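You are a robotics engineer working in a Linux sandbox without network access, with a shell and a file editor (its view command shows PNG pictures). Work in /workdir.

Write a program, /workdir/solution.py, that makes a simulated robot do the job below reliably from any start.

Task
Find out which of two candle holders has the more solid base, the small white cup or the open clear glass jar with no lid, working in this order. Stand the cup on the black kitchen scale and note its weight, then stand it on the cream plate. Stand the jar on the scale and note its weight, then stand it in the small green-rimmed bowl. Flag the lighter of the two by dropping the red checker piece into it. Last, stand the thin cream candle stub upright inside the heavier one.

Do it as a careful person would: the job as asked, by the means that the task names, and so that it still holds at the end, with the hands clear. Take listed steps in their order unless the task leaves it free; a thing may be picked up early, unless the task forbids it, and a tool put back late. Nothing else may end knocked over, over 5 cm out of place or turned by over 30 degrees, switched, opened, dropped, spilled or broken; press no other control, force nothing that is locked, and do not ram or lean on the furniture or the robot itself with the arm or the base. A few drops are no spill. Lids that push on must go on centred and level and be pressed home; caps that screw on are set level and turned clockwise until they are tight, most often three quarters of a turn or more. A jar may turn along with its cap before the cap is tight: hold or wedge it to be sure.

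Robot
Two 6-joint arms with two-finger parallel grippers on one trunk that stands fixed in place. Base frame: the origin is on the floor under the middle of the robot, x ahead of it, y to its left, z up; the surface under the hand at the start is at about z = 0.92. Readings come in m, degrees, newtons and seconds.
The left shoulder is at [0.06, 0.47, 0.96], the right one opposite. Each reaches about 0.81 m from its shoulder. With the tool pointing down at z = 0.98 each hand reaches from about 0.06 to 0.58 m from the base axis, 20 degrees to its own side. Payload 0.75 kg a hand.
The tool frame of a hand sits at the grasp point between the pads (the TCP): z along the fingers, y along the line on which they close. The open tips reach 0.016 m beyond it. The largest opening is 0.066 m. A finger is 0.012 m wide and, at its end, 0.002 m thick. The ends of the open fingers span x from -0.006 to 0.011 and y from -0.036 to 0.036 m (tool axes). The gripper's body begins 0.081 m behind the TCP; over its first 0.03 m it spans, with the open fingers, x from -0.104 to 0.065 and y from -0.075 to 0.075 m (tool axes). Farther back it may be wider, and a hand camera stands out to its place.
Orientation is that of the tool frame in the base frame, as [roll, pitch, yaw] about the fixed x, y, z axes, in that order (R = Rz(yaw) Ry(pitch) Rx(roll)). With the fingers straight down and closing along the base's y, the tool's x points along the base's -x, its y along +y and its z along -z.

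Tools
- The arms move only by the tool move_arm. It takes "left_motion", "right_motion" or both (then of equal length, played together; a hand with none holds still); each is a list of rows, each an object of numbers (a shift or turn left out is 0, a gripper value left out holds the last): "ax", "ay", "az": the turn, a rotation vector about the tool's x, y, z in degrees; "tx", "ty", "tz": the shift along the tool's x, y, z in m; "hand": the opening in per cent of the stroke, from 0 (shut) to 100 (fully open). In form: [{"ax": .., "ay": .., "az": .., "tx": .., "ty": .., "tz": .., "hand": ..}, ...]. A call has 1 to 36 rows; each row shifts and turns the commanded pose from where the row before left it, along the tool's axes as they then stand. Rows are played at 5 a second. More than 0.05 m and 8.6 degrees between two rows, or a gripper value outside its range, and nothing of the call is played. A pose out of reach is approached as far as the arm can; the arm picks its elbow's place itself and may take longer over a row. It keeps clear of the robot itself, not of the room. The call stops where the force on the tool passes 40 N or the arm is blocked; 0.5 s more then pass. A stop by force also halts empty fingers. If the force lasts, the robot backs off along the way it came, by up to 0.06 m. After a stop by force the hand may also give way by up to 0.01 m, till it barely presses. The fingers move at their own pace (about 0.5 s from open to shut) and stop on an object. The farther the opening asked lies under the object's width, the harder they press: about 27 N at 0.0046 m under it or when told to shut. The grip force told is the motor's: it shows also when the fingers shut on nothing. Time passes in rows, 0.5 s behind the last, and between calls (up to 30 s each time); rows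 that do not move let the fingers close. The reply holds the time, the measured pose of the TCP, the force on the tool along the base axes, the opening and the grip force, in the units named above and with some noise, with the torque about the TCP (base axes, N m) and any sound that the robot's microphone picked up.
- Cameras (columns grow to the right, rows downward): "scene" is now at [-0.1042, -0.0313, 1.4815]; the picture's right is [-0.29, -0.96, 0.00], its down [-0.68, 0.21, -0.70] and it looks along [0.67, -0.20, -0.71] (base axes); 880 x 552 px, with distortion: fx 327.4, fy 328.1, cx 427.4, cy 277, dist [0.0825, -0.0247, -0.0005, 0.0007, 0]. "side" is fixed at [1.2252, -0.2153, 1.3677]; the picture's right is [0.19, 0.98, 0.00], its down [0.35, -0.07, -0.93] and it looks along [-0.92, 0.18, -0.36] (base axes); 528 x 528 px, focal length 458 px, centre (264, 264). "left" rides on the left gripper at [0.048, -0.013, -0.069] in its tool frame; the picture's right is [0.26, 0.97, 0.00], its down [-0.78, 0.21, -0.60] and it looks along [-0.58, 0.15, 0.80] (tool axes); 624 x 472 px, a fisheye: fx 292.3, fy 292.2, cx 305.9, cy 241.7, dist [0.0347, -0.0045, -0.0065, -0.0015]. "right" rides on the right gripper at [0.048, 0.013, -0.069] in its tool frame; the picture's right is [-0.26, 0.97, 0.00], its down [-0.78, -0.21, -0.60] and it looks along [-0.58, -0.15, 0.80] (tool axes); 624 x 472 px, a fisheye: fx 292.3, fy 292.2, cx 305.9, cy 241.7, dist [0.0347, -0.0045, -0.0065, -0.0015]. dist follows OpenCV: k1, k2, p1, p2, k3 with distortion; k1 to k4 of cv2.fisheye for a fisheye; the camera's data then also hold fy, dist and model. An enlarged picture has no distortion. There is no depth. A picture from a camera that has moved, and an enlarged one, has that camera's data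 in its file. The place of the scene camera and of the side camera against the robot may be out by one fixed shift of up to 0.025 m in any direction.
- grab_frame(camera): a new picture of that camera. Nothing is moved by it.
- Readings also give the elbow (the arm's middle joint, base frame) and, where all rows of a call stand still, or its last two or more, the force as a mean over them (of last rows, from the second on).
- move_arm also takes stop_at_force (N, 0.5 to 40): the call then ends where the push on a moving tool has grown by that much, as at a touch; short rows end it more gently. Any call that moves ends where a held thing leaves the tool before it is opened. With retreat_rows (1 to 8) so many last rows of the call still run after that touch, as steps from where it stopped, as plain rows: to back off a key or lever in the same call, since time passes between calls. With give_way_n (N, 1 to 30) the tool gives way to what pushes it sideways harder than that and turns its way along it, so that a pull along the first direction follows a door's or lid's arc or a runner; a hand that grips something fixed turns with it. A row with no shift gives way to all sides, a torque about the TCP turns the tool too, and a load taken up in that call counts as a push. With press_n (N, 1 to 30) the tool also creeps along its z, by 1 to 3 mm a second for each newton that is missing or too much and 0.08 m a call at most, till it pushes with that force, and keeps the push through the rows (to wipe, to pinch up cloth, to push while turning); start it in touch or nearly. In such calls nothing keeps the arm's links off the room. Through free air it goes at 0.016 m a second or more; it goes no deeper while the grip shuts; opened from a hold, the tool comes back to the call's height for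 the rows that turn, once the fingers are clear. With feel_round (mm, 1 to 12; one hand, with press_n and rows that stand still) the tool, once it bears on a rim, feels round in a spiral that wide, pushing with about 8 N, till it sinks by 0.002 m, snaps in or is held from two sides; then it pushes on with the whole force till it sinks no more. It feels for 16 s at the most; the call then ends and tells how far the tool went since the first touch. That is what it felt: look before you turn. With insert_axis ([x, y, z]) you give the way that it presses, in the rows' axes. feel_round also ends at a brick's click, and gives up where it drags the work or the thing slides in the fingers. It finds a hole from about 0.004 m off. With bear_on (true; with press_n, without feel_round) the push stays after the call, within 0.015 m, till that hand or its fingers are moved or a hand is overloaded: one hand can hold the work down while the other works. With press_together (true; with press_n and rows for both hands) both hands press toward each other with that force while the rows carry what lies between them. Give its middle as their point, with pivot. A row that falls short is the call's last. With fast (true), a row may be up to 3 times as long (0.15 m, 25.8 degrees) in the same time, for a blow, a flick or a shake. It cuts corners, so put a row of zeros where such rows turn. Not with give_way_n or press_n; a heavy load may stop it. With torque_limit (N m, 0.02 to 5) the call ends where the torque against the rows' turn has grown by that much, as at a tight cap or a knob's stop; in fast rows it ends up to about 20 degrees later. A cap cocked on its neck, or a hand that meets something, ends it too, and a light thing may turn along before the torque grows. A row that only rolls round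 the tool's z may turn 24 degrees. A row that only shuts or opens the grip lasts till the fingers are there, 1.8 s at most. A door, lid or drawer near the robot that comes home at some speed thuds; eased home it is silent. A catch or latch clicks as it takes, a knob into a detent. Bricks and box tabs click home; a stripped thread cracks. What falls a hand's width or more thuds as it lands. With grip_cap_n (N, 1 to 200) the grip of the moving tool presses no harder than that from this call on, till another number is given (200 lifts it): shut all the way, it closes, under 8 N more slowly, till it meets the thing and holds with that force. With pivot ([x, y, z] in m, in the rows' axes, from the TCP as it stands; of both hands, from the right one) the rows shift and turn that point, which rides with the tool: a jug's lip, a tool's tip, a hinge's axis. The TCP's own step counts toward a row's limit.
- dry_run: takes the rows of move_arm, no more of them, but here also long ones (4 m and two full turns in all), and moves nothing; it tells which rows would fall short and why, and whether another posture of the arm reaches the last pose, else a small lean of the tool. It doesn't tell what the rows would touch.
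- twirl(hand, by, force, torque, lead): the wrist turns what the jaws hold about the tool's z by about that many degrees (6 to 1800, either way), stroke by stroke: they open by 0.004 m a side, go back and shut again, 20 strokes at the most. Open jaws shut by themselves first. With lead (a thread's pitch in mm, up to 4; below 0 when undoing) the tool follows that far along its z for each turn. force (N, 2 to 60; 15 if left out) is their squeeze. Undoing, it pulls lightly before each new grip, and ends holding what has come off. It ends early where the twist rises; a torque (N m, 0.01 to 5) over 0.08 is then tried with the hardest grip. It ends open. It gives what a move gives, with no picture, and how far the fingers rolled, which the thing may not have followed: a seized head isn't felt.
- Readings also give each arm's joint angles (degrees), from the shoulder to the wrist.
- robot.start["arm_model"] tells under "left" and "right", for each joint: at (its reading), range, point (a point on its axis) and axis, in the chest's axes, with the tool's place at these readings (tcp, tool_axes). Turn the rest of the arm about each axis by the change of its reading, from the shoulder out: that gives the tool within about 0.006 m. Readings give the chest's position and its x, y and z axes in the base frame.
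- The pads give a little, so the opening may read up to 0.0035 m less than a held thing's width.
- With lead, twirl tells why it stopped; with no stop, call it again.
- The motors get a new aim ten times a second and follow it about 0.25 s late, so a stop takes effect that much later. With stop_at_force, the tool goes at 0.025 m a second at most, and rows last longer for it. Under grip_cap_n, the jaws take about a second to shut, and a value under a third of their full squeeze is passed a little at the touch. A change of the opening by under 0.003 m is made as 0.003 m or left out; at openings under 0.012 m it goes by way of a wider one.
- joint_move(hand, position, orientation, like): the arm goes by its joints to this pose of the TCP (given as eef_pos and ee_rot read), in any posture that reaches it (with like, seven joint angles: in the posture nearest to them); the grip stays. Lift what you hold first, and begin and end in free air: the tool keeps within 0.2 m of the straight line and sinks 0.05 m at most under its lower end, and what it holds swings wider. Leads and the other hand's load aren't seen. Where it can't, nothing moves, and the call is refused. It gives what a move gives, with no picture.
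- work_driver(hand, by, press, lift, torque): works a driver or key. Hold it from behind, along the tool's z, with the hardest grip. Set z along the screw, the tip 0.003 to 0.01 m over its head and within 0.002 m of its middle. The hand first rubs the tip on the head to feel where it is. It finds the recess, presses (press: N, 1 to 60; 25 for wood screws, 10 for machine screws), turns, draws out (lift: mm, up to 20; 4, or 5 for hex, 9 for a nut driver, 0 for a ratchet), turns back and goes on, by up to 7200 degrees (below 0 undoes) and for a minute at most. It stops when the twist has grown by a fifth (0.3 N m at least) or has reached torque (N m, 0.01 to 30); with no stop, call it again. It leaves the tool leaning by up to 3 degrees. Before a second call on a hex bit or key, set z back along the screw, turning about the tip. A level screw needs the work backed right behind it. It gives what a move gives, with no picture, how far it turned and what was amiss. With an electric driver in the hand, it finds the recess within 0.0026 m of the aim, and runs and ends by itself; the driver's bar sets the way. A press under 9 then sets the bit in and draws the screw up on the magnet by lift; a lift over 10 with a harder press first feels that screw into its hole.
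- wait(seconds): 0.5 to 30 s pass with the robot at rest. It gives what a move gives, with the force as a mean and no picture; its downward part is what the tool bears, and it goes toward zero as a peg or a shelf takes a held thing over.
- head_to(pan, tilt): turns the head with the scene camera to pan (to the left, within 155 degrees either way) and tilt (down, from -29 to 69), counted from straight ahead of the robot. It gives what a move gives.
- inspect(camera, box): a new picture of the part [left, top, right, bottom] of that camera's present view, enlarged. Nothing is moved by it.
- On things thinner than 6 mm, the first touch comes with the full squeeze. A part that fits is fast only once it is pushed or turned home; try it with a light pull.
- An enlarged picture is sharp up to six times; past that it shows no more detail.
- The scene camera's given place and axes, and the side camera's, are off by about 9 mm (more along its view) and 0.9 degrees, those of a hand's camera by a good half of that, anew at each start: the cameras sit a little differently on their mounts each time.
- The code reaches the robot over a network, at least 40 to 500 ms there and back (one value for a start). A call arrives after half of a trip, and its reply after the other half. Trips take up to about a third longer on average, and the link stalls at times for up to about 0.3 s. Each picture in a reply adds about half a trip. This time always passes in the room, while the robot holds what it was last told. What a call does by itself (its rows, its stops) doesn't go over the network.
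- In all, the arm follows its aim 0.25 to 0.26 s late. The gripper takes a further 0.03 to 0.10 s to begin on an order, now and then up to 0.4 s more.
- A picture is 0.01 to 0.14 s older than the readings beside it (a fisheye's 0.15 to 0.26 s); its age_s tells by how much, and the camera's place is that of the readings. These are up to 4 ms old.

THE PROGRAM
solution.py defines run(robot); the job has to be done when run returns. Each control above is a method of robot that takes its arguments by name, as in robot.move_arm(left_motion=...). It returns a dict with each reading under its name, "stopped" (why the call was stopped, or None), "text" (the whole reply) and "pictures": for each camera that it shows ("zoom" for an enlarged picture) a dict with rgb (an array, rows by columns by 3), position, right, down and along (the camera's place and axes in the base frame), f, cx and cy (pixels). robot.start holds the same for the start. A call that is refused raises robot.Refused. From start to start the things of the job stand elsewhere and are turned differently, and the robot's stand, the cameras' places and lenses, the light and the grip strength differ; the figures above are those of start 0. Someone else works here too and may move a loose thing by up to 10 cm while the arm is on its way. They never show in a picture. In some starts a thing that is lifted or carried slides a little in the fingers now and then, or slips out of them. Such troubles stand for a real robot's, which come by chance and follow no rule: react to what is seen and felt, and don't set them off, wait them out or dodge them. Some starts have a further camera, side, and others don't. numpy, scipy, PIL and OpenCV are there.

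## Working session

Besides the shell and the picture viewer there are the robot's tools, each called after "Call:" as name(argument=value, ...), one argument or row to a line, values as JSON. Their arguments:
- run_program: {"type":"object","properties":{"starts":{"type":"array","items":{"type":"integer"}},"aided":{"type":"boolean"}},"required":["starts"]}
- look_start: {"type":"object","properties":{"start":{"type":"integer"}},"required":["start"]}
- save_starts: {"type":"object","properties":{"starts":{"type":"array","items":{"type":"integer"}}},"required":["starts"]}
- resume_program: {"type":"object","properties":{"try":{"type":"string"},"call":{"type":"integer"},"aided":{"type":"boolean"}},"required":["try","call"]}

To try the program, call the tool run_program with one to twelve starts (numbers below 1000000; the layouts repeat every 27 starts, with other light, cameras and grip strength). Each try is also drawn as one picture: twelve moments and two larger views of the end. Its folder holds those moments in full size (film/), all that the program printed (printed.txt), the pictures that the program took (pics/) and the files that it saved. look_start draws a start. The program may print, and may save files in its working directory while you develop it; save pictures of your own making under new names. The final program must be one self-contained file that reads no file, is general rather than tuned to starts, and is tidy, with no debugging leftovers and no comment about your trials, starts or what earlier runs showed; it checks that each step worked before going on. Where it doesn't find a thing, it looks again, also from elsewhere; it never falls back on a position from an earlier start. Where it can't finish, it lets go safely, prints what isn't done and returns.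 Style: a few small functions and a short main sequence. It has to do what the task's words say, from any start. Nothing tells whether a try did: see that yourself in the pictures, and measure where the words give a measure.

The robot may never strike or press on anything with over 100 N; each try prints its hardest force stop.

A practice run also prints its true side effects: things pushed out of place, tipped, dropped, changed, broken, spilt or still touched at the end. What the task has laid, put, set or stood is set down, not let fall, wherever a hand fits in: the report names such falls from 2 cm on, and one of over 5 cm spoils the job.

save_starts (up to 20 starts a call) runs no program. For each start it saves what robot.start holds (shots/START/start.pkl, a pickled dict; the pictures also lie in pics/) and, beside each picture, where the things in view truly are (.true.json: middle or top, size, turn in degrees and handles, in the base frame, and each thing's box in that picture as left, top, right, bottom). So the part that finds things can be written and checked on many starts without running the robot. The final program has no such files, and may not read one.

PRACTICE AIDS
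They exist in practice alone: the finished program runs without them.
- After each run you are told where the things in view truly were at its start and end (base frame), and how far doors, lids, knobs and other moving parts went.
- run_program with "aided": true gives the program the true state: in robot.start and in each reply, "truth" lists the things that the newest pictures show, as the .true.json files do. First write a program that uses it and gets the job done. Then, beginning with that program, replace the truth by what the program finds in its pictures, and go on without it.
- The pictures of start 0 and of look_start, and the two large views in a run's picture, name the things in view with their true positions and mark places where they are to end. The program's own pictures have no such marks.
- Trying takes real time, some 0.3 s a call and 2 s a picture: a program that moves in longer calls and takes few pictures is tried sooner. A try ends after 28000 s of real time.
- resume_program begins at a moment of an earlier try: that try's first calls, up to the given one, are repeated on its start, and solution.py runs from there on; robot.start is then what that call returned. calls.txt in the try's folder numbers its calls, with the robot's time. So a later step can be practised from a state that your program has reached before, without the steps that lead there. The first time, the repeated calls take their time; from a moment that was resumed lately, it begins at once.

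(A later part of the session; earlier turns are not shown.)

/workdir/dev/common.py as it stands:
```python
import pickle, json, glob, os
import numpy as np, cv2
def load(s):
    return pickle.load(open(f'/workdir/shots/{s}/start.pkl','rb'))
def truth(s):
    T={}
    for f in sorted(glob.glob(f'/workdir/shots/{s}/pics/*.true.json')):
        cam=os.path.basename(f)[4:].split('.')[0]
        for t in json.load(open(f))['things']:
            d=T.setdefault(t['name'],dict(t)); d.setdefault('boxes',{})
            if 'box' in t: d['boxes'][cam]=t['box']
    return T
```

```bash
cd /workdir; python3 - <<'E'
import sys; sys.path.insert(0,'dev')
from common import *
for s in range(40):
    d=load(s); p=d['pictures']
    print(s,d['left_eef_pos'],d['right_eef_pos'],d['right_ee_rot'],d['head pan, tilt'],d['chest position'][2],p['scene']['position'],p['scene']['f'],p['scene']['rgb'].shape,p['right']['f'],p['right']['rgb'].shape,'side' in p and p['side']['position'])
E
```

```text
0 [0.3009, 0.4702, 1.1917] [0.2703, -0.229, 1.1966] [-179.6, -0.4, -179.9] [-16.9, 45.5] 0.9601 [-0.1042 -0.0313  1.4815] 327.4 (552, 880, 3) 292.3 (472, 624, 3) [ 1.2252 -0.2153  1.3677]
1 [0.3008, 0.4694, 1.194] [0.2558, -0.1379, 1.1956] [-179.4, -0.2, -180.0] [1.0, 36.6] 0.9601 [-0.0895  0.002   1.4989] 344.5 (552, 880, 3) 292.3 (472, 624, 3) [ 1.0951 -0.9561  1.557 ]
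2 [0.3005, 0.4698, 1.1932] [0.3005, -0.1878, 1.1961] [-179.5, -0.4, -180.0] [-4.2, 38.7] 0.9599 [-0.0919 -0.0085  1.4946] 444.0 (552, 880, 3) 292.3 (472, 624, 3) [0.8263 0.8042 1.2865]
3 [0.3009, 0.47, 1.1955] [0.2898, -0.2043, 1.196] [-179.5, -0.3, -180.0] [-6.7, 37.4] 0.96 [-0.0911 -0.0137  1.4973] 324.6 (552, 880, 3) 292.3 (472, 624, 3) [ 0.7122 -0.6905  1.2956]
4 [0.3005, 0.4703, 1.1909] [0.251, -0.1458, 1.1959] [-179.5, -0.4, -179.9] [6.7, 42.5] 0.9599 [-0.0966  0.013   1.4872] 359.4 (552, 880, 3) 292.3 (472, 624, 3) [ 0.8906 -0.5581  1.3198]
5 [0.3011, 0.4698, 1.1932] [0.3009, -0.1874, 1.1963] [-179.6, -0.3, -179.9] [0.1, 49.6] 0.9602 [-1.0520e-01  3.0000e-04  1.4738e+00] 361.1 (552, 880, 3) 292.3 (472, 624, 3) [ 0.8649 -0.6907  1.4368]
6 [0.2535, 0.1399, 1.1956] [0.3003, -0.4702, 1.1583] [-179.9, -0.3, 180.0] [2.6, 44.6] 0.9599 [-0.0986  0.0049  1.4832] 375.3 (552, 880, 3) 292.3 (472, 624, 3) [0.3055 0.7585 1.3873]
7 [0.3004, 0.4694, 1.1943] [0.2508, -0.1459, 1.1958] [-179.4, -0.3, -179.9] [6.7, 39.5] 0.9601 [-0.0933  0.0134  1.493 ] 389.6 (552, 880, 3) 292.3 (472, 624, 3) [0.8193 0.7946 1.387 ]
8 [0.3001, 0.4699, 1.1581] [0.3006, -0.4698, 1.1584] [179.9, -0.3, 179.9] [-12.7, 44.2] 0.96 [-0.1005 -0.0239  1.4839] 339.3 (552, 880, 3) 292.3 (472, 624, 3) [ 0.5463 -0.8016  1.4235]
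9 [0.3006, 0.4702, 1.1922] [0.2827, -0.2128, 1.1967] [-179.7, -0.4, -179.9] [-10.0, 49.7] 0.96 [-0.1068 -0.0177  1.4737] 349.2 (552, 880, 3) 292.3 (472, 624, 3) [ 1.0947 -0.456   1.3545]
10 [0.3002, 0.4697, 1.1578] [0.3005, -0.47, 1.1577] [-179.9, -0.5, 179.9] [-5.9, 43.3] 0.9598 [-0.0975 -0.0114  1.4855] 325.6 (552, 880, 3) 292.3 (472, 624, 3) [ 1.1204 -0.2538  1.3793]
11 [0.3007, 0.4705, 1.1943] [0.3086, -0.2839, 1.1972] [-179.8, -0.3, -180.0] [-6.0, 34.8] 0.9597 [-0.0884 -0.0124  1.5027] 358.4 (552, 880, 3) 292.3 (472, 624, 3) [0.5611 0.8876 1.3351]
12 [0.3012, 0.4706, 1.1942] [0.2846, -0.2115, 1.1968] [-179.6, -0.3, -180.0] [0.1, 39.5] 0.96 [-9.250e-02  2.000e-04  1.493e+00] 359.0 (552, 880, 3) 292.3 (472, 624, 3) [ 1.1774 -0.4065  1.4307]
13 [0.3005, 0.4705, 1.1579] [0.3003, -0.4699, 1.1582] [180.0, -0.4, 179.9] [-10.9, 43.8] 0.9599 [-0.0994 -0.0208  1.4847] 326.5 (552, 880, 3) 292.3 (472, 624, 3) [0.9287 0.6016 1.3543]
14 [0.3007, 0.4701, 1.1938] [0.2601, -0.1292, 1.1962] [-179.4, -0.3, -180.0] [-10.7, 49.1] 0.96 [-0.1061 -0.019   1.4749] 344.7 (552, 880, 3) 292.3 (472, 624, 3) [1.35   0.4834 1.5766]
15 [0.3012, 0.4701, 1.1936] [0.2921, -0.2011, 1.1967] [-179.6, -0.3, -180.0] [0.6, 38.1] 0.96 [-9.1100e-02  1.2000e-03  1.4958e+00] 326.5 (552, 880, 3) 292.3 (472, 624, 3) [1.2041 0.2655 1.2241]
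16 [0.301, 0.47, 1.1921] [0.2495, -0.1477, 1.196] [-179.6, -0.3, -179.9] [-11.6, 45.6] 0.96 [-0.1019 -0.0215  1.4812] 390.4 (552, 880, 3) 292.3 (472, 624, 3) [ 0.7007 -0.6225  1.4355]
17 [0.3006, 0.4699, 1.193] [0.2829, -0.2135, 1.1963] [-179.7, -0.4, -179.9] [2.8, 38.3] 0.96 [-0.0914  0.0056  1.4953] 329.2 (552, 880, 3) 292.3 (472, 624, 3) [ 1.0632 -0.487   1.4286]
18 [0.3004, 0.4697, 1.194] [0.2797, -0.2183, 1.1967] [-179.6, -0.3, 180.0] [1.1, 36.0] 0.9601 [-0.0889  0.0022  1.5002] 407.5 (552, 880, 3) 292.3 (472, 624, 3) [ 1.084  -0.4287  1.4624]
19 [0.3005, 0.4701, 1.1586] [0.3007, -0.4702, 1.1582] [-179.8, -0.3, -179.8] [-3.1, 52.1] 0.9599 [-0.109  -0.0054  1.4695] 390.8 (552, 880, 3) 292.3 (472, 624, 3) [1.0485 0.97   1.3703]
20 [0.301, 0.4701, 1.1924] [0.3026, -0.1851, 1.1958] [-179.5, -0.4, 180.0] [-15.7, 39.6] 0.9599 [-0.0969 -0.0309  1.4928] 322.4 (552, 880, 3) 292.3 (472, 624, 3) [ 0.8272 -1.1074  1.3117]
21 [0.3007, 0.4697, 1.194] [0.2493, -0.1484, 1.1964] [-179.5, -0.2, -179.9] [9.6, 53.8] 0.96 [-0.1127  0.016   1.4667] 327.0 (552, 880, 3) 292.3 (472, 624, 3) [0.6599 0.8694 1.2606]
22 [0.3011, 0.4695, 1.1918] [0.2624, -0.1243, 1.1952] [-179.5, -0.2, -180.0] [-7.1, 43.6] 0.9601 [-0.098  -0.0136  1.485 ] 354.0 (552, 880, 3) 292.3 (472, 624, 3) [1.3552 0.7035 1.3229]
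23 [0.3007, 0.4701, 1.1915] [0.3049, -0.1807, 1.1962] [-179.5, -0.5, -179.9] [-14.3, 43.8] 0.9601 [-0.1009 -0.0269  1.4846] 328.1 (552, 880, 3) 292.3 (472, 624, 3) [ 0.7681 -0.7588  1.4092]
24 [0.301, 0.4702, 1.192] [0.2517, -0.144, 1.1965] [-179.6, -0.3, -179.9] [-2.9, 48.7] 0.9598 [-0.1041 -0.0052  1.4754] 335.9 (552, 880, 3) 292.3 (472, 624, 3) [ 0.9449 -0.5727  1.3911]
25 [0.3006, 0.4698, 1.1582] [0.3005, -0.4697, 1.1583] [179.9, -0.3, 179.9] [-8.6, 49.8] 0.9598 [-0.1066 -0.0152  1.4735] 365.3 (552, 880, 3) 292.3 (472, 624, 3) [1.1396 0.2137 1.2846]
26 [0.3005, 0.4703, 1.1925] [0.2873, -0.207, 1.1963] [-179.6, -0.3, -179.9] [-6.9, 43.7] 0.9601 [-0.0982 -0.0133  1.4848] 360.4 (552, 880, 3) 292.3 (472, 624, 3) [ 1.1237 -0.1318  1.4202]
27 [0.3007, 0.4703, 1.1916] [0.2944, -0.197, 1.1962] [-179.6, -0.4, 180.0] [-18.3, 41.5] 0.96 [-0.1003 -0.0352  1.4891] 358.9 (552, 880, 3) 292.3 (472, 624, 3) [1.2529 0.2485 1.2628]
28 [0.301, 0.4695, 1.1942] [0.3049, -0.182, 1.1959] [-179.5, -0.3, 180.0] [-4.0, 43.9] 0.9602 [-0.0979 -0.0076  1.4844] 382.2 (552, 880, 3) 292.3 (472, 624, 3) [ 0.6053 -0.8384  1.4051]
29 [0.3005, 0.4699, 1.1932] [0.2548, -0.1387, 1.1957] [-179.4, -0.3, -179.9] [0.3, 45.4] 0.9599 [-9.9400e-02  6.0000e-04  1.4816e+00] 442.3 (552, 880, 3) 292.3 (472, 624, 3) [0.6613 0.8387 1.4317]
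30 [0.3011, 0.4698, 1.1959] [0.2837, -0.213, 1.1964] [-179.7, -0.2, 179.9] [0.3, 38.8] 0.9599 [-9.1800e-02  6.0000e-04  1.4943e+00] 410.9 (552, 880, 3) 292.3 (472, 624, 3) [ 1.0099 -0.3735  1.429 ]
31 [0.3001, 0.4701, 1.1578] [0.3006, -0.4699, 1.1583] [179.9, -0.4, 179.9] [13.3, 43.4] 0.96 [-0.1     0.0254  1.4853] 369.0 (552, 880, 3) 292.3 (472, 624, 3) [ 1.1875 -0.3766  1.2286]
32 [0.3011, 0.4699, 1.194] [0.2594, -0.1297, 1.1963] [-179.6, -0.2, -179.9] [-10.3, 48.0] 0.9599 [-0.1046 -0.0186  1.4768] 393.5 (552, 880, 3) 292.3 (472, 624, 3) [1.2242 0.2231 1.4561]
33 [0.3003, 0.47, 1.1576] [0.3004, -0.4703, 1.1584] [-179.9, -0.4, 180.0] [6.0, 34.1] 0.96 [-0.0878  0.0126  1.5041] 329.8 (552, 880, 3) 292.3 (472, 624, 3) [ 0.8287 -0.7332  1.2611]
34 [0.3002, 0.4695, 1.1942] [0.2545, -0.1392, 1.1959] [-179.5, -0.3, 180.0] [-6.8, 43.0] 0.96 [-0.0972 -0.0131  1.4862] 440.4 (552, 880, 3) 292.3 (472, 624, 3) [0.7864 0.8338 1.3302]
35 [0.3006, 0.4698, 1.1935] [0.2599, -0.1298, 1.196] [-179.5, -0.3, -180.0] [5.9, 43.4] 0.96 [-0.0975  0.0113  1.4854] 361.2 (552, 880, 3) 292.3 (472, 624, 3) [1.1913 0.009  1.3688]
36 [0.3006, 0.4704, 1.1922] [0.2701, -0.2282, 1.1969] [-179.8, -0.4, 180.0] [0.0, 42.0] 0.96 [-9.5200e-02 -1.0000e-04  1.4881e+00] 410.6 (552, 880, 3) 292.3 (472, 624, 3) [ 0.8018 -0.769   1.2293]
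37 [0.3002, 0.4697, 1.1576] [0.3006, -0.4698, 1.1577] [-179.9, -0.5, 179.9] [-0.4, 40.0] 0.9598 [-9.300e-02 -7.000e-04  1.492e+00] 420.4 (552, 880, 3) 292.3 (472, 624, 3) [ 0.5619 -0.8387  1.287 ]
38 [0.3008, 0.4706, 1.1939] [0.2843, -0.2117, 1.1964] [-179.6, -0.3, 180.0] [-16.8, 37.3] 0.96 [-0.0952 -0.0338  1.4975] 446.5 (552, 880, 3) 292.3 (472, 624, 3) [ 0.5983 -0.9168  1.4312]
39 [0.3013, 0.4704, 1.194] [0.2929, -0.2, 1.1963] [-179.6, -0.3, -180.0] [4.8, 42.1] 0.9601 [-0.0958  0.0093  1.4879] 413.4 (552, 880, 3) 292.3 (472, 624, 3) [0.5793 0.8943 1.3029]
```

```bash
cd /workdir; mkdir -p view; python3 - <<'E'
import sys; sys.path.insert(0,'dev')
from common import *
for k,ss in enumerate([range(1,7),range(7,13)]):
    ims=[load(s)['pictures']['scene']['rgb'] for s in ss]
    m=np.vstack([np.hstack(ims[i:i+2]) for i in range(0,6,2)])
    cv2.imwrite(f'view/m{k}.png',m[...,::-1])
E
```

```text
(no output)
```

View /workdir/view/m0.png

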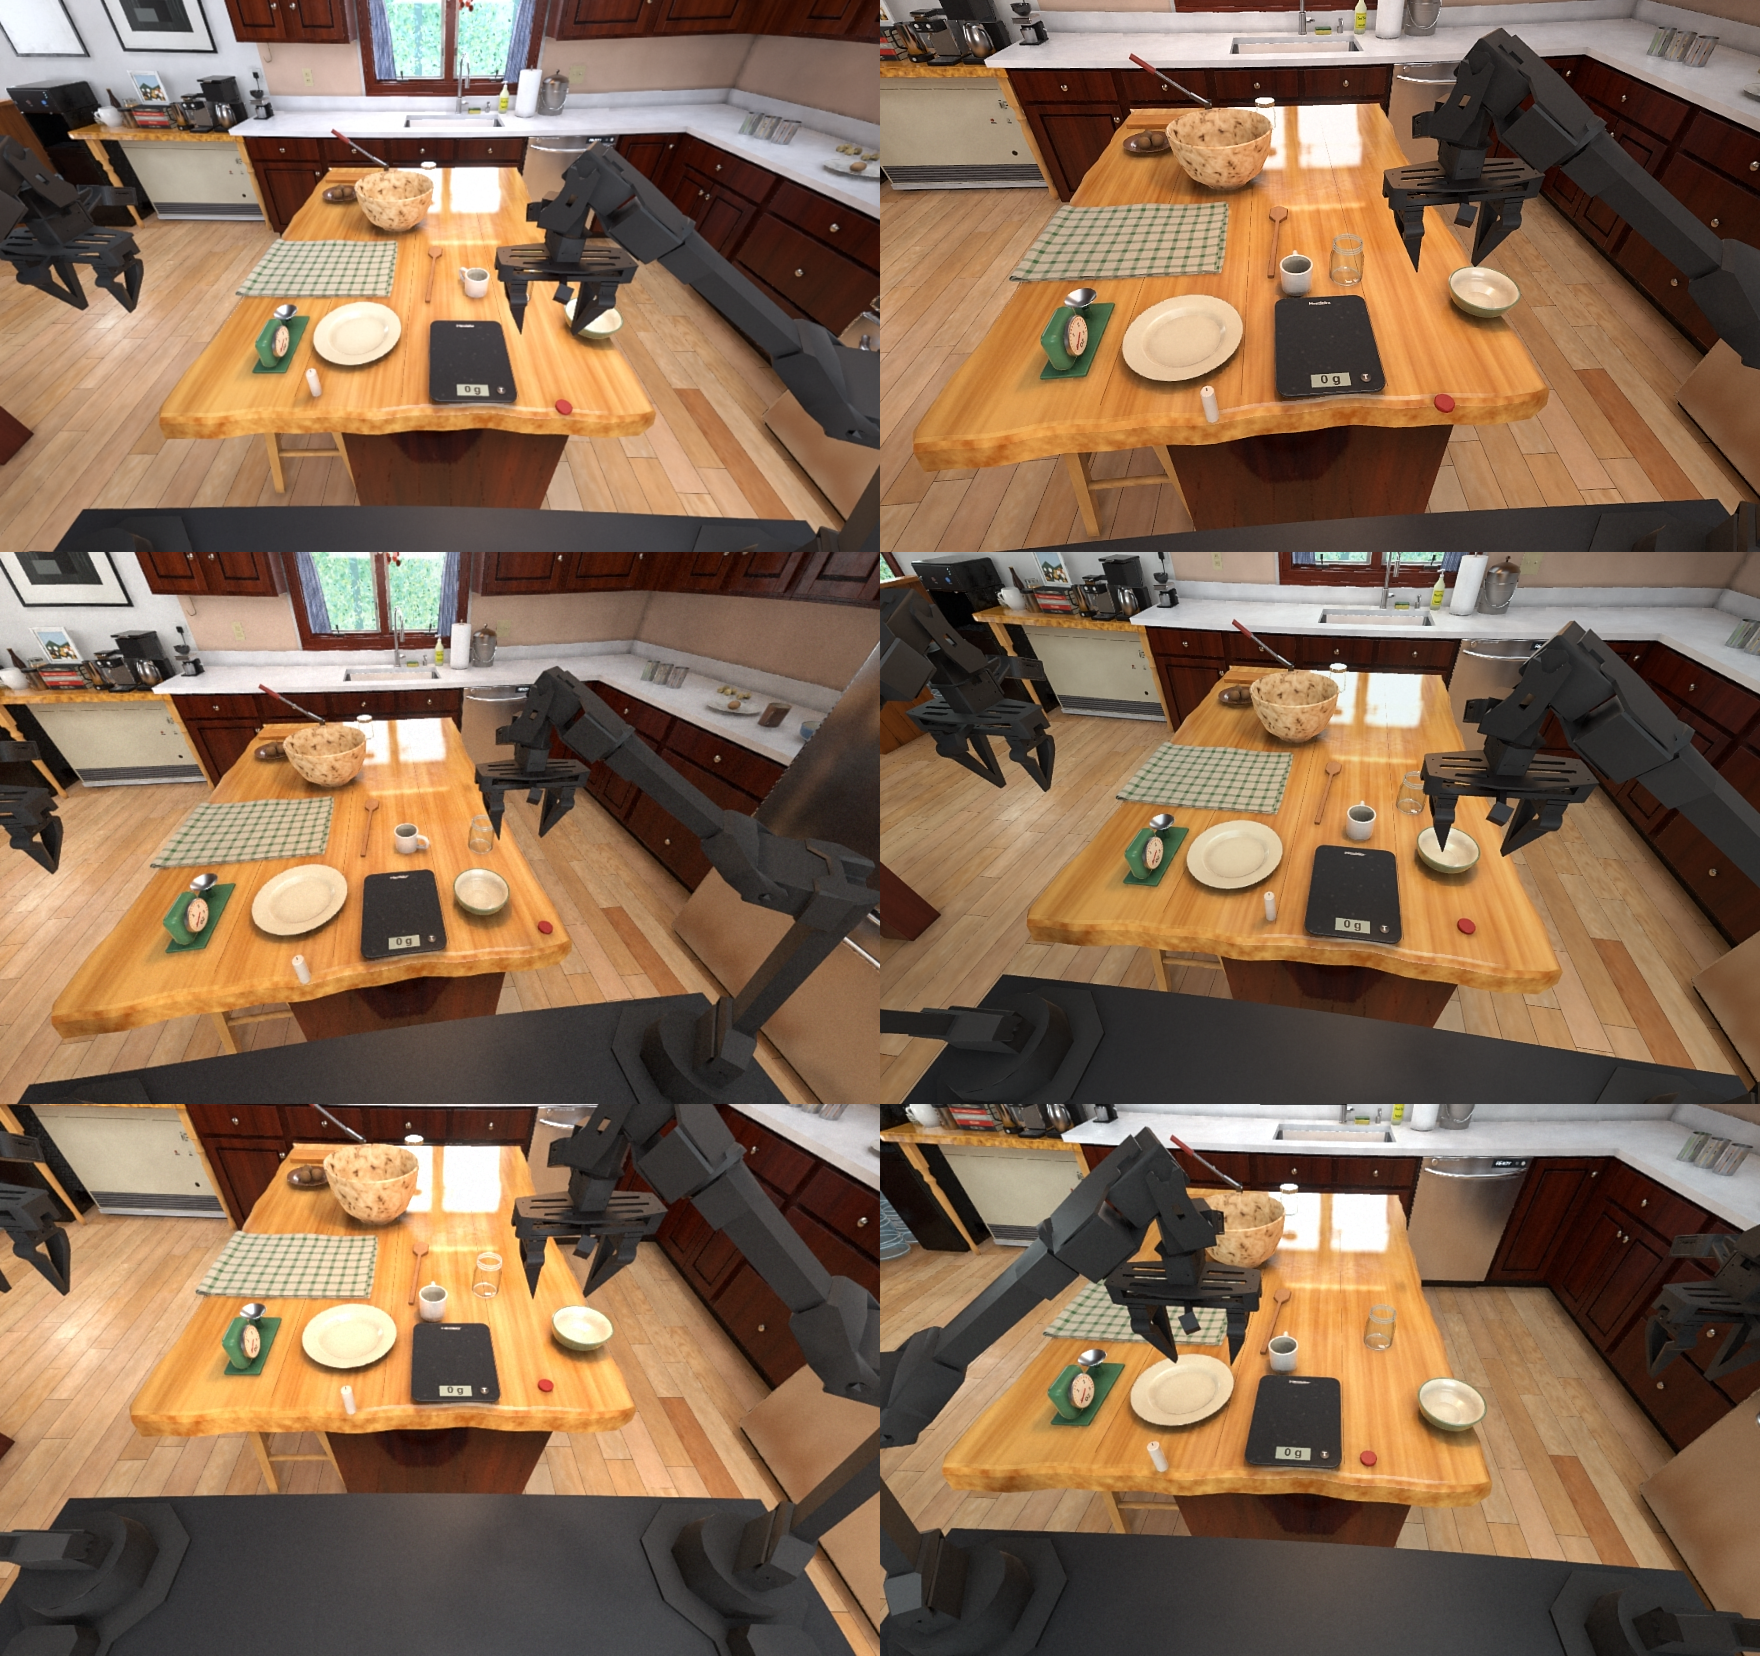

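View /workdir/view/m1.png

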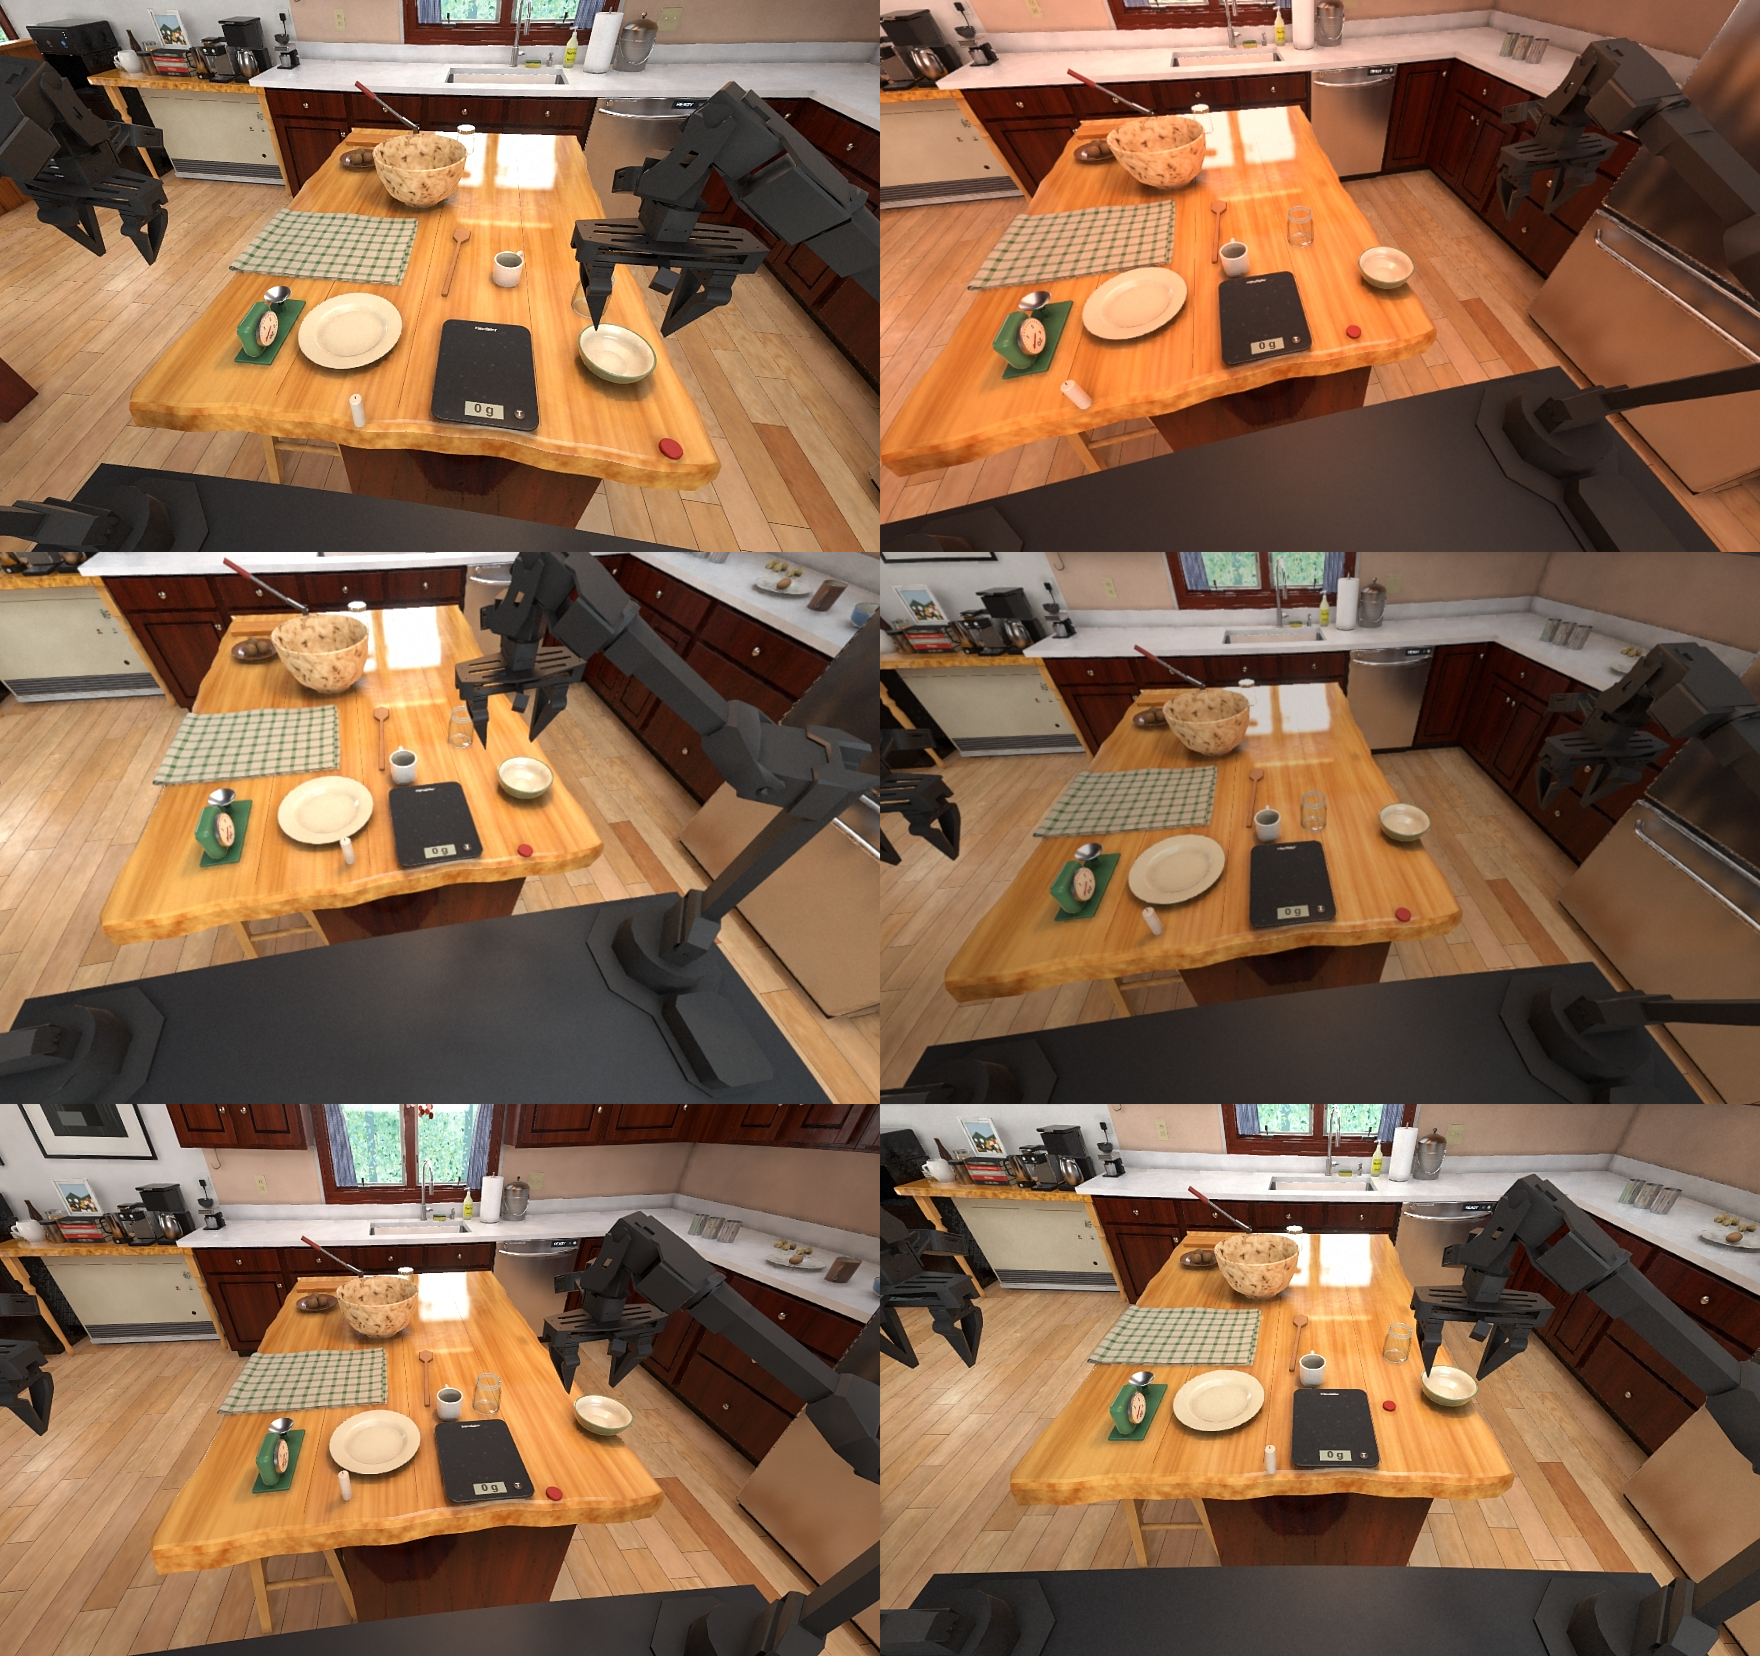

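```bash
cd /workdir; python3 -c "import torch" ; python3 -c "import sklearn"; python3 -c "import matplotlib; print('mpl')"; python3 -c "import numba"; python3 --version; which gcc g++; cat > solution.py <<'E'
import numpy as np, time, pickle
def show(tag, r):
    print('---', tag, {k: v for k, v in r.items() if k not in ('pictures', 'text', 'arm_model', 'truth')})
    print('text:', r['text'][:1500] if tag in ('dry','inspect') else r['text'][-300:])
    for c, p in r.get('pictures', {}).items():
        print('   pic', c, {a: (b if a != 'rgb' else b.shape) for a, b in p.items()})
def run(robot):
    s = robot.start
    print([a for a in dir(robot) if not a.startswith('_')])
    print(s['truth'])
    r = robot.move_arm(right_motion=[dict(ty=-0.04)] * 6); show('move', r)
    r = robot.dry_run(right_motion=[dict(tx=-0.6)]); show('dry', r)
    r = robot.head_to(pan=0, tilt=45); show('head', r)
    r = robot.grab_frame(camera='scene'); show('grab', r)
    print(r['truth'])
    T = r['truth']
    things = T if isinstance(T, list) else T.get('scene', T)
    if isinstance(things, dict): things = things['things']
    for t in things:
        if 'box' in t and t['name'] in ('espresso cup', 'mason jar', 'kitchen scale', 'pudding basin', 'checker', 'candle stub', 'side plate'):
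            b = t['box']
            if isinstance(b, dict): b = b['scene']
            q = robot.inspect(camera='scene', box=[b[0] - 10, b[1] - 10, b[2] + 10, b[3] + 10])
            print(t['name'], b)
            show('inspect' if t['name']=='checker' else 'i', q)
E
```

```text
Python 3.13.15Traceback (most recent call last):
  File "<string>", line 1, in <module>
    import torch
ModuleNotFoundError: No module named 'torch'
Traceback (most recent call last):
  File "<string>", line 1, in <module>
    import sklearn
ModuleNotFoundError: No module named 'sklearn'
Traceback (most recent call last):
  File "<string>", line 1, in <module>
    import matplotlib; print('mpl')
    ^^^^^^^^^^^^^^^^^
ModuleNotFoundError: No module named 'matplotlib'
Traceback (most recent call last):
  File "<string>", line 1, in <module>
    import numba
ModuleNotFoundError: No module named 'numba'
which: no gcc in (/usr/local/sbin:/usr/local/bin:/usr/sbin:/usr/bin:/sbin:/bin)
which: no g++ in (/usr/local/sbin:/usr/local/bin:/usr/sbin:/usr/bin:/sbin:/bin)
```

Call:
run_program(
  starts=[0],
  aided=true,
)

```text
start 0: the program ran to its end; ended at 3 s after 4 calls; force stops 0; side effects: none; picture: runs/003_start0/film.png
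truly, at the start (base frame, m): espresso cup middle [0.549, -0.08, 0.949], turned 0.0 degrees; kitchen scale pan top [0.388, -0.12, 0.938], turned -90.0 degrees; side plate middle [0.461, 0.125, 0.932], turned 99.0 degrees; mason jar middle [0.622, -0.167, 0.964], turned 14.0 degrees; pudding basin middle [0.496, -0.347, 0.943], turned 59.0 degrees; checker middle [0.318, -0.41, 0.924], turned -27.0 degrees; candle stub middle [0.306, 0.188, 0.952], turned 101.0 degrees; kitchen scale tare button middle [0.284, -0.175, 0.939], slid to -0.0 (shut 0.0, open 0.002); kitchen scale middle [0.37, -0.12, 0.929], turned -90.0 degrees; egg scale middle [0.42, 0.3, 0.962], turned 0.0 degrees; egg scale pan middle [0.468, 0.3, 0.967], slid to 0.0001 (shut 0.0, open 0.006)
truly, at the end (base frame, m): espresso cup middle [0.549, -0.08, 0.949], turned 0.0 degrees; kitchen scale pan top [0.388, -0.12, 0.938], turned -90.0 degrees; side plate middle [0.461, 0.125, 0.932], turned 99.0 degrees; mason jar middle [0.622, -0.167, 0.964], turned 14.0 degrees; pudding basin middle [0.496, -0.347, 0.943], turned 59.0 degrees; checker middle [0.318, -0.41, 0.924], turned -27.0 degrees; candle stub middle [0.306, 0.188, 0.952], turned 101.0 degrees; egg scale middle [0.42, 0.3, 0.962], turned 0.0 degrees; egg scale pan middle [0.468, 0.3, 0.967], slid to 0.0001 (shut 0.0, open 0.006); kitchen scale tare button middle [0.284, -0.175, 0.939], slid to -0.0 (shut 0.0, open 0.002)
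truly, parts that move: kitchen scale tare button slides from 0 (shut) to 2 (open) mm: -0 at the start, -0 to -0 on the way, -0 at the end; egg scale pan slides from 0 (shut) to 6 (open) mm: 0.1 at the start, 0.1 to 0.1 on the way, 0.1 at the end
0.13], 'right_grip_width': 0.0661, 'right_finger_force': 0.1, 'right_joint angles': [-0.5, -20.8, 0.0, 84.2, 0.2, 117.4, -0.4], 'right_elbow': [0.0089, -0.4699, 1.2619], 'chest position': [-0.0001, -0.0, 0.9601], 'chest axes': [[1.0, 0.0, 0.0], [0.0, 1.0, 0.0], [0.0, 0.0, 1.0]], 'head pan, tilt': [-0.1, 44.9]}
text: 09, -0.3, -0.13]
right_grip_width: 0.0661
right_finger_force: 0.1
right_joint angles: [-0.5, -20.8, 0.0, 84.2, 0.2, 117.4, -0.4]
right_elbow: [0.0089, -0.4699, 1.2619]
chest position: [-0.0001, -0.0, 0.9601]
chest axes: [[1.0, 0.0, 0.0], [0.0, 1.0, 0.0], [0.0, 0.0, 1.0]]
head pan, tilt: [-0.1, 44.9]
--- grab {'stopped': None, 'taken': ''}
text: taken
   pic scene {'position': array([-9.8800e-02, -2.0000e-04,  1.4825e+00]), 'right': array([-0.002, -1.   ,  0.   ]), 'down': array([-0.706 ,  0.0014, -0.7082]), 'along': array([ 0.7082, -0.0014, -0.706 ]), 'f': 327.4, 'cx': 427.4, 'cy': 277.0, 'fy': 328.1, 'dist': array([ 0.0825, -0.0247, -0.0005,  0.0007,  0.    ]), 'model': 'radial', 'age_s': 0.039, 'rgb': (552, 880, 3)}
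[{'name': 'espresso cup', 'centre': [0.549, -0.08, 0.949], 'size': [0.101, 0.062, 0.058], 'yaw': 0.0, 'tilt': 0, 'foot_top_z': [0.92, 0.978], 'handles': [[0.592, -0.08, 0.953]]}, {'name': 'kitchen scale pan', 'top': [0.388, -0.12, 0.938], 'size': [0.146, 0.14], 'yaw': -90.0}, {'name': 'side plate', 'centre': [0.461, 0.125, 0.932], 'size': [0.2, 0.2, 0.024], 'yaw': 99.0, 'tilt': 0, 'foot_top_z': [0.92, 0.944]}, {'name': 'mason jar', 'centre': [0.622, -0.167, 0.964], 'size': [0.068, 0.065, 0.089], 'yaw': 14.0, 'tilt': 0, 'foot_top_z': [0.92, 1.009]}, {'name': 'pudding basin', 'centre': [0.496, -0.347, 0.943], 'size': [0.123, 0.12, 0.045], 'yaw': 59.0, 'tilt': 0, 'foot_top_z': [0.92, 0.965]}, {'name': 'checker', 'centre': [0.318, -0.41, 0.924], 'size': [0.03, 0.029, 0.009], 'yaw': -27.0, 'tilt': 0, 'foot_top_z': [0.92, 0.929]}, {'name': 'candle stub', 'centre': [0.306, 0.188, 0.952], 'size': [0.019, 0.018, 0.064], 'yaw': 101.0, 'tilt': 0, 'foot_top_z': [0.92, 0.984]}, {'name': 'egg scale', 'centre': [0.42, 0.3, 0.962], 'size': [0.17, 0.07, 0.085], 'yaw': 0.0, 'tilt': 0, 'foot_top_z': [0.92, 1.005]}, {'name': 'egg scale pan', 'centre': [0.468, 0.3, 0.967], 'moves': 'slides', 'axis': [0.0, 0.0, -1.0], 'now': 0.0001, 'shut_open': [0.0, 0.006]}, {'name': 'kitchen scale tare button', 'centre': [0.284, -0.175, 0.939], 'handles': [[0.284, -0.175, 0.941]], 'moves': 'slides', 'axis': [0.0, 0.0, -1.0], 'now': -0.0, 'shut_open': [0.0, 0.002]}]
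```

```bash
cd /workdir; ls -R runs | head -40; cat runs/003_start0/calls.txt; cut -c1-900 runs/003_start0/printed.txt | head -30
```

```text
runs:
003_start0

runs/003_start0:
calls.txt
film
film.png
pics
printed.txt
solution.py

runs/003_start0/film:
00_0s.png
01_0s.png
02_0s.png
03_3s.png
04_3s.png
05_3s.png
06_3s.png
07_3s.png
08_3s.png
09_3s.png
10_3s.png
11_3s.png

runs/003_start0/pics:
000_left.json
000_left.png
000_right.json
000_right.png
000_scene.json
000_scene.png
000_side.json
000_side.png
004_scene.json
004_scene.png
1 1.8 s move_arm
2 1.9 s dry_run
3 3.2 s head_to
4 3.4 s grab_frame
['Refused', 'start']
[{'name': 'espresso cup', 'centre': [0.549, -0.08, 0.949], 'size': [0.101, 0.062, 0.058], 'yaw': 0.0, 'tilt': 0, 'foot_top_z': [0.92, 0.978], 'handles': [[0.592, -0.08, 0.953]]}, {'name': 'kitchen scale pan', 'top': [0.388, -0.12, 0.938], 'size': [0.146, 0.14], 'yaw': -90.0}, {'name': 'side plate', 'centre': [0.461, 0.125, 0.932], 'size': [0.2, 0.2, 0.024], 'yaw': 99.0, 'tilt': 0, 'foot_top_z': [0.92, 0.944]}, {'name': 'mason jar', 'centre': [0.622, -0.167, 0.964], 'size': [0.068, 0.065, 0.089], 'yaw': 14.0, 'tilt': 0, 'foot_top_z': [0.92, 1.009]}, {'name': 'pudding basin', 'centre': [0.496, -0.347, 0.943], 'size': [0.123, 0.12, 0.045], 'yaw': 59.0, 'tilt': 0, 'foot_top_z': [0.92, 0.965]}, {'name': 'checker', 'centre': [0.318, -0.41, 0.924], 'size': [0.03, 0.029, 0.009], 'yaw': -27.0, 'tilt': 0, 'foot_top_z': [0.92, 0.929]}, {'name': 'candle stub', 'centre': [0.306, 0.188, 0.952], 'size'
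--- move {'stopped': None, 'time': 1.8, 'left_eef_pos': [0.3009, 0.4704, 1.1917], 'left_ee_rot': [-180.0, -0.5, -179.8], 'left_force': [-2.6, -0.9, -4.6], 'left_wrist_torque': [0.07, -0.29, 0.05], 'left_grip_width': 0.0661, 'left_finger_force': 0.0, 'left_joint angles': [-0.1, -16.7, 0.0, 81.6, 0.1, 115.6, 0.1], 'left_elbow': [0.0308, 0.47, 1.2641], 'right_eef_pos': [0.275, -0.4696, 1.1967], 'right_ee_rot': [179.8, -0.6, -179.8], 'right_force': [11.2, 0.6, 11.8], 'right_wrist_torque': [-0.04, -0.39, -0.06], 'right_grip_width': 0.0661, 'right_finger_force': 0.2, 'right_joint angles': [0.0, -20.8, 0.0, 84.1, 0.2, 117.4, -0.1], 'right_elbow': [0.0089, -0.4699, 1.2619], "right joints allow a turn about the tool's z of": [170.0, -170.0], 'chest position': [-0.0001, -0.0, 0.9601], 'chest axes': [[1.0, 0.0, 0.0], [0.0, 1.0, 0.0], [0.0, 0.0, 1.0]], 'head pan, tilt': [-16.9, 45.5]}
text: 
right_joint angles: [0.0, -20.8, 0.0, 84.1, 0.2, 117.4, -0.1]
right_elbow: [0.0089, -0.4699, 1.2619]
right joints allow a turn about the tool's z of: [170.0, -170.0]
chest position: [-0.0001, -0.0, 0.9601]
chest axes: [[1.0, 0.0, 0.0], [0.0, 1.0, 0.0], [0.0, 0.0, 1.0]]
head pan, tilt: [-16.9, 45.5]
--- dry {'stopped': None, 'right hand would fall short': 'row 1 (row 1: joint 5 at its end (1 is at the shoulder); short by 0.409 m and 0.0 degrees; no clear posture reaches the last pose from here)'}
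text: right hand would fall short: row 1 (row 1: joint 5 at its end (1 is at the shoulder); short by 0.409 m and 0.0 degrees; no clear posture reaches the last pose from here)
--- head {'stopped': None, 'time': 3.2, 'left_eef_pos': [0.3009, 0.4704, 1.1918], 'left_ee_rot': [-179.9, -0.5, -179.8], 'left_force': [-2.5, -1.0, -3.5], 'left_wrist_torque': [0.08, -0.29, 0.07], 'left_grip_width': 0.0661, 'left_finger_force': 0.1, 'left_joint angles': [-0.1, -16.6, 0.0, 81.6, 0.1, 115.6, 0.1], 'left_elbow': [0.0308, 0.47, 1.2641], 'right_eef_pos': [0.2748, -0.4714, 1.1964], 'right_ee_rot': [179.8, -0.7, 179.9], 'right_force': [10.7, 1.9, 9.6], 'right_wrist_torque': [-0.09, -0.3, -0.13], 'right_grip_width': 0.0661, 'right_finger_force': 0.1, 'right_joint angles': [-0.5, -20.8, 0.0, 84.2, 0.2, 117.4, -0.4], 'right_elbow': [0.0089, -0.4699, 1.2619], 'chest position': [-0.0001, -0.0, 0.9601], 'chest axes': [[1.0, 0.0, 0.0], [0.0, 1.0, 0.0], [0.0, 0.0, 1.0]], 'head pan, tilt': [-0.1, 44.9]}
text: 09, -0.3, -0.13]
right_grip_width: 0.0661
right_finger_force: 0.1
right_joint angles: [-0.5, -20.8, 0.0, 84.2, 0.2, 117.4, -0.4]
right_elbow: [0.0089, -0.4699, 1.2619]
chest position: [-0.0001, -0.0, 0.9601]
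chest axes: [[1.0, 0.0, 0.0], [0.0, 1.0, 0.0], [0.0, 0.0, 1.0]]
head pan, tilt: [-0.1, 44.9]
--- grab {'stopped': None, 'taken': ''}
text: taken
   pic scene {'position': array([-9.8800e-02, -2.0000e-04,  1.4825e+00]), 'right': array([-0.002, -1.   ,  0.   ]), 'down': array([-0.706 ,  0.0014, -0.7082]), 'along': array([ 0.7082, -0.0014, -0.706 ]), 'f': 327.4, 'cx': 427.4, 'cy': 277.0, 'fy': 328.1, 'dist': array([ 0.0825, -0.0247, -0.0005,  0.0007,  0.    ]), 'model': 'radial', 'age_s': 0.039, 'rgb': (552, 880, 3)}
[{'name': 'espresso cup', 'centre': [0.549, -0.08, 0.949], 'size': [0.101, 0.062, 0.058], 'yaw': 0.0, 'tilt': 0, 'foot_top_z': [0.92, 0.978], 'handles': [[0.592, -0.08, 0.953]]}, {'name': 'kitchen scale pan', 'top': [0.388, -0.12, 0.938], 'size': [0.146, 0.14], 'yaw': -90.0}, {'name': 'side plate', 'centre': [0.461, 0.125, 0.932], 'size': [0.2, 0.2, 0.024], 'yaw': 99.0, 'tilt': 0, 'foot_top_z': [0.92, 0.944]}, {'name': 'mason jar', 'centre': [0.622, -0.167, 0.964], 'size': [0.068, 0.065, 0.089], 'yaw': 14.0, 'tilt': 0, 'foot_top_z': [0.92, 1.009]}, {'name': 'pudding basin', 'centre': [0.496, -0.347, 0.943], 'size': [0.123, 0.12, 0.045], 'yaw': 59.0, 'tilt': 0, 'foot_top_z': [0.92, 0.965]}, {'name': 'checker', 'centre': [0.318, -0.41, 0.924], 'size': [0.03, 0.029, 0.009], 'yaw': -27.0, 'tilt': 0, 'foot_top_z': [0.92, 0.929]}, {'name': 'candle stub', 'centre': [0.306, 0.188, 0.952], 'size'
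```

```bash
cd /workdir; cat > solution.py <<'E'
import numpy as np, time, pickle, cv2
def project(p, P):
    P=np.atleast_2d(P)-p['position']
    X=np.stack([P@p['right'],P@p['down'],P@p['along']],-1)
    x,y=X[:,0]/X[:,2],X[:,1]/X[:,2]
    if p.get('model')=='radial':
        k1,k2,p1,p2,k3=p['dist']; r2=x*x+y*y; g=1+k1*r2+k2*r2**2
        x,y=x*g+2*p1*x*y+p2*(r2+2*x*x),y*g+p1*(r2+2*y*y)+2*p2*x*y
    return np.stack([p['cx']+p['f']*x,p['cy']+p.get('fy',p['f'])*y],-1)
def run(robot):
    s = robot.start
    r = robot.move_arm(right_motion=[dict(ty=-0.04)] * 6)
    r = robot.head_to(pan=0, tilt=45)
    for cam in ('scene','side'):
        r = robot.grab_frame(camera=cam); p=r['pictures'][cam]
        for t in s['truth']:
            if t['name'] in ('espresso cup', 'mason jar', 'kitchen scale', 'pudding basin', 'checker', 'candle stub', 'side plate'):
                u,v=project(p,t['centre'])[0]
                h=max(t['size'])*0.6*p['f']/np.linalg.norm(p['position']-t['centre'])+14
                b=[int(max(0,u-h)),int(v-h),int(min(u+h,p['rgb'].shape[1])),int(v+h)]
                t0=time.time()
                q = robot.inspect(camera=cam, box=b)
                z=q['pictures']['zoom']
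                print(t['name'], b, time.time()-t0, q['text'],{a: (b if a != 'rgb' else b.shape) for a, b in z.items()})
E
```

```text
(no output)
```

Call:
run_program(
  starts=[3],
  aided=true,
)

```text
start 3: the program ran to its end; ended at 4 s after 18 calls; force stops 0; side effects: none; picture: runs/004_start3/film.png
truly, at the start (base frame, m): espresso cup middle [0.58, -0.063, 0.949], turned -120.0 degrees; kitchen scale pan top [0.388, -0.02, 0.938], turned -90.0 degrees; side plate middle [0.43, 0.2, 0.932], turned -82.0 degrees; mason jar middle [0.564, -0.247, 0.964], turned 78.0 degrees; pudding basin middle [0.38, -0.198, 0.943], turned 26.0 degrees; checker middle [0.293, -0.315, 0.924], turned -150.0 degrees; candle stub middle [0.245, 0.163, 0.952], turned 67.0 degrees; egg scale middle [0.42, 0.4, 0.962], turned 0.0 degrees; egg scale pan middle [0.468, 0.4, 0.967], slid to 0.0001 (shut 0.0, open 0.006); kitchen scale tare button middle [0.284, -0.075, 0.939], slid to -0.0 (shut 0.0, open 0.002); kitchen scale middle [0.37, -0.02, 0.929], turned -90.0 degrees
truly, at the end (base frame, m): espresso cup middle [0.58, -0.063, 0.949], turned -120.0 degrees; kitchen scale pan top [0.388, -0.02, 0.938], turned -90.0 degrees; side plate middle [0.43, 0.2, 0.932], turned -82.0 degrees; mason jar middle [0.564, -0.247, 0.964], turned 78.0 degrees; pudding basin middle [0.38, -0.198, 0.943], turned 26.0 degrees; checker middle [0.293, -0.315, 0.924], turned -150.0 degrees; candle stub middle [0.245, 0.163, 0.952], turned 67.0 degrees; egg scale middle [0.42, 0.4, 0.962], turned 0.0 degrees; egg scale pan middle [0.468, 0.4, 0.967], slid to 0.0001 (shut 0.0, open 0.006)
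truly, parts that move: egg scale pan slides from 0 (shut) to 6 (open) mm: 0.1 at the start, 0.1 to 0.1 on the way, 0.1 at the end; kitchen scale tare button slides from 0 (shut) to 2 (open) mm: -0 at the start, -0 to -0 on the way, -0 at the end
 3)}
espresso cup [389, 310, 500, 421] 0.4604346752166748 4.76 times; it has an f, cx and cy of its own {'position': array([ 0.7122, -0.6905,  1.2956]), 'right': array([0.8276, 0.5613, 0.    ]), 'down': array([ 0.1811, -0.2671, -0.9465]), 'along': array([-0.5313,  0.7833, -0.3227]), 'f': 2388.0, 'cx': -594.6, 'cy': -218.8, 'age_s': 0.033, 'rgb': (528, 528, 3)}
side plate [328, 218, 476, 366] 0.44275569915771484 3.57 times; it has an f, cx and cy of its own {'position': array([ 0.7122, -0.6905,  1.2956]), 'right': array([0.8276, 0.5613, 0.    ]), 'down': array([ 0.1811, -0.2671, -0.9465]), 'along': array([-0.5313,  0.7833, -0.3227]), 'f': 1791.0, 'cx': -228.3, 'cy': 164.1, 'age_s': 0.047, 'rgb': (528, 528, 3)}
mason jar [322, 361, 443, 483] 0.4851830005645752 4.33 times; it has an f, cx and cy of its own {'position': array([ 0.7122, -0.6905,  1.2956]), 'right': array([0.8276, 0.5613, 0.    ]), 'down': array([ 0.1811, -0.2671, -0.9465]), 'along': array([-0.5313,  0.7833, -0.3227]), 'f': 2172.7, 'cx': -248.9, 'cy': -419.8, 'age_s': 0.037, 'rgb': (528, 528, 3)}
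pudding basin [197, 301, 332, 437] 0.43660521507263184 3.88 times; it has an f, cx and cy of its own {'position': array([ 0.7122, -0.6905,  1.2956]), 'right': array([0.8276, 0.5613, 0.    ]), 'down': array([ 0.1811, -0.2671, -0.9465]), 'along': array([-0.5313,  0.7833, -0.3227]), 'f': 1949.1, 'cx': 262.1, 'cy': -143.6, 'age_s': 0.027, 'rgb': (528, 528, 3)}
checker [129, 374, 184, 429] 0.4601781368255615 9.60 times; it has an f, cx and cy of its own {'position': array([ 0.7122, -0.6905,  1.2956]), 'right': array([0.8276, 0.5613, 0.    ]), 'down': array([ 0.1811, -0.2671, -0.9465]), 'along': array([-0.5313,  0.7833, -0.3227]), 'f': 4819.5, 'cx': 1296.0, 'cy': -1056.0, 'age_s': 0.018, 'rgb': (528, 528, 3)}
candle stub [276, 237, 341, 302] 0.43009305000305176 8.12 times; it has an f, cx and cy of its own {'position': array([ 0.7122, -0.6905,  1.2956]), 'right': array([0.8276, 0.5613, 0.    ]), 'down': array([ 0.1811, -0.2671, -0.9465]), 'along': array([-0.5313,  0.7833, -0.3227]), 'f': 4078.0, 'cx': -97.5, 'cy': 219.3, 'age_s': 0.041, 'rgb': (528, 528, 3)}
kitchen scale [227, 235, 413, 421] 0.48887109756469727 2.84 times; it has an f, cx and cy of its own {'position': array([ 0.7122, -0.6905,  1.2956]), 'right': array([0.8276, 0.5613, 0.    ]), 'down': array([ 0.1811, -0.2671, -0.9465]), 'along': array([-0.5313,  0.7833, -0.3227]), 'f': 1425.1, 'cx': 105.0, 'cy': 82.3, 'age_s': 0.031, 'rgb': (528, 528, 3)}
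```

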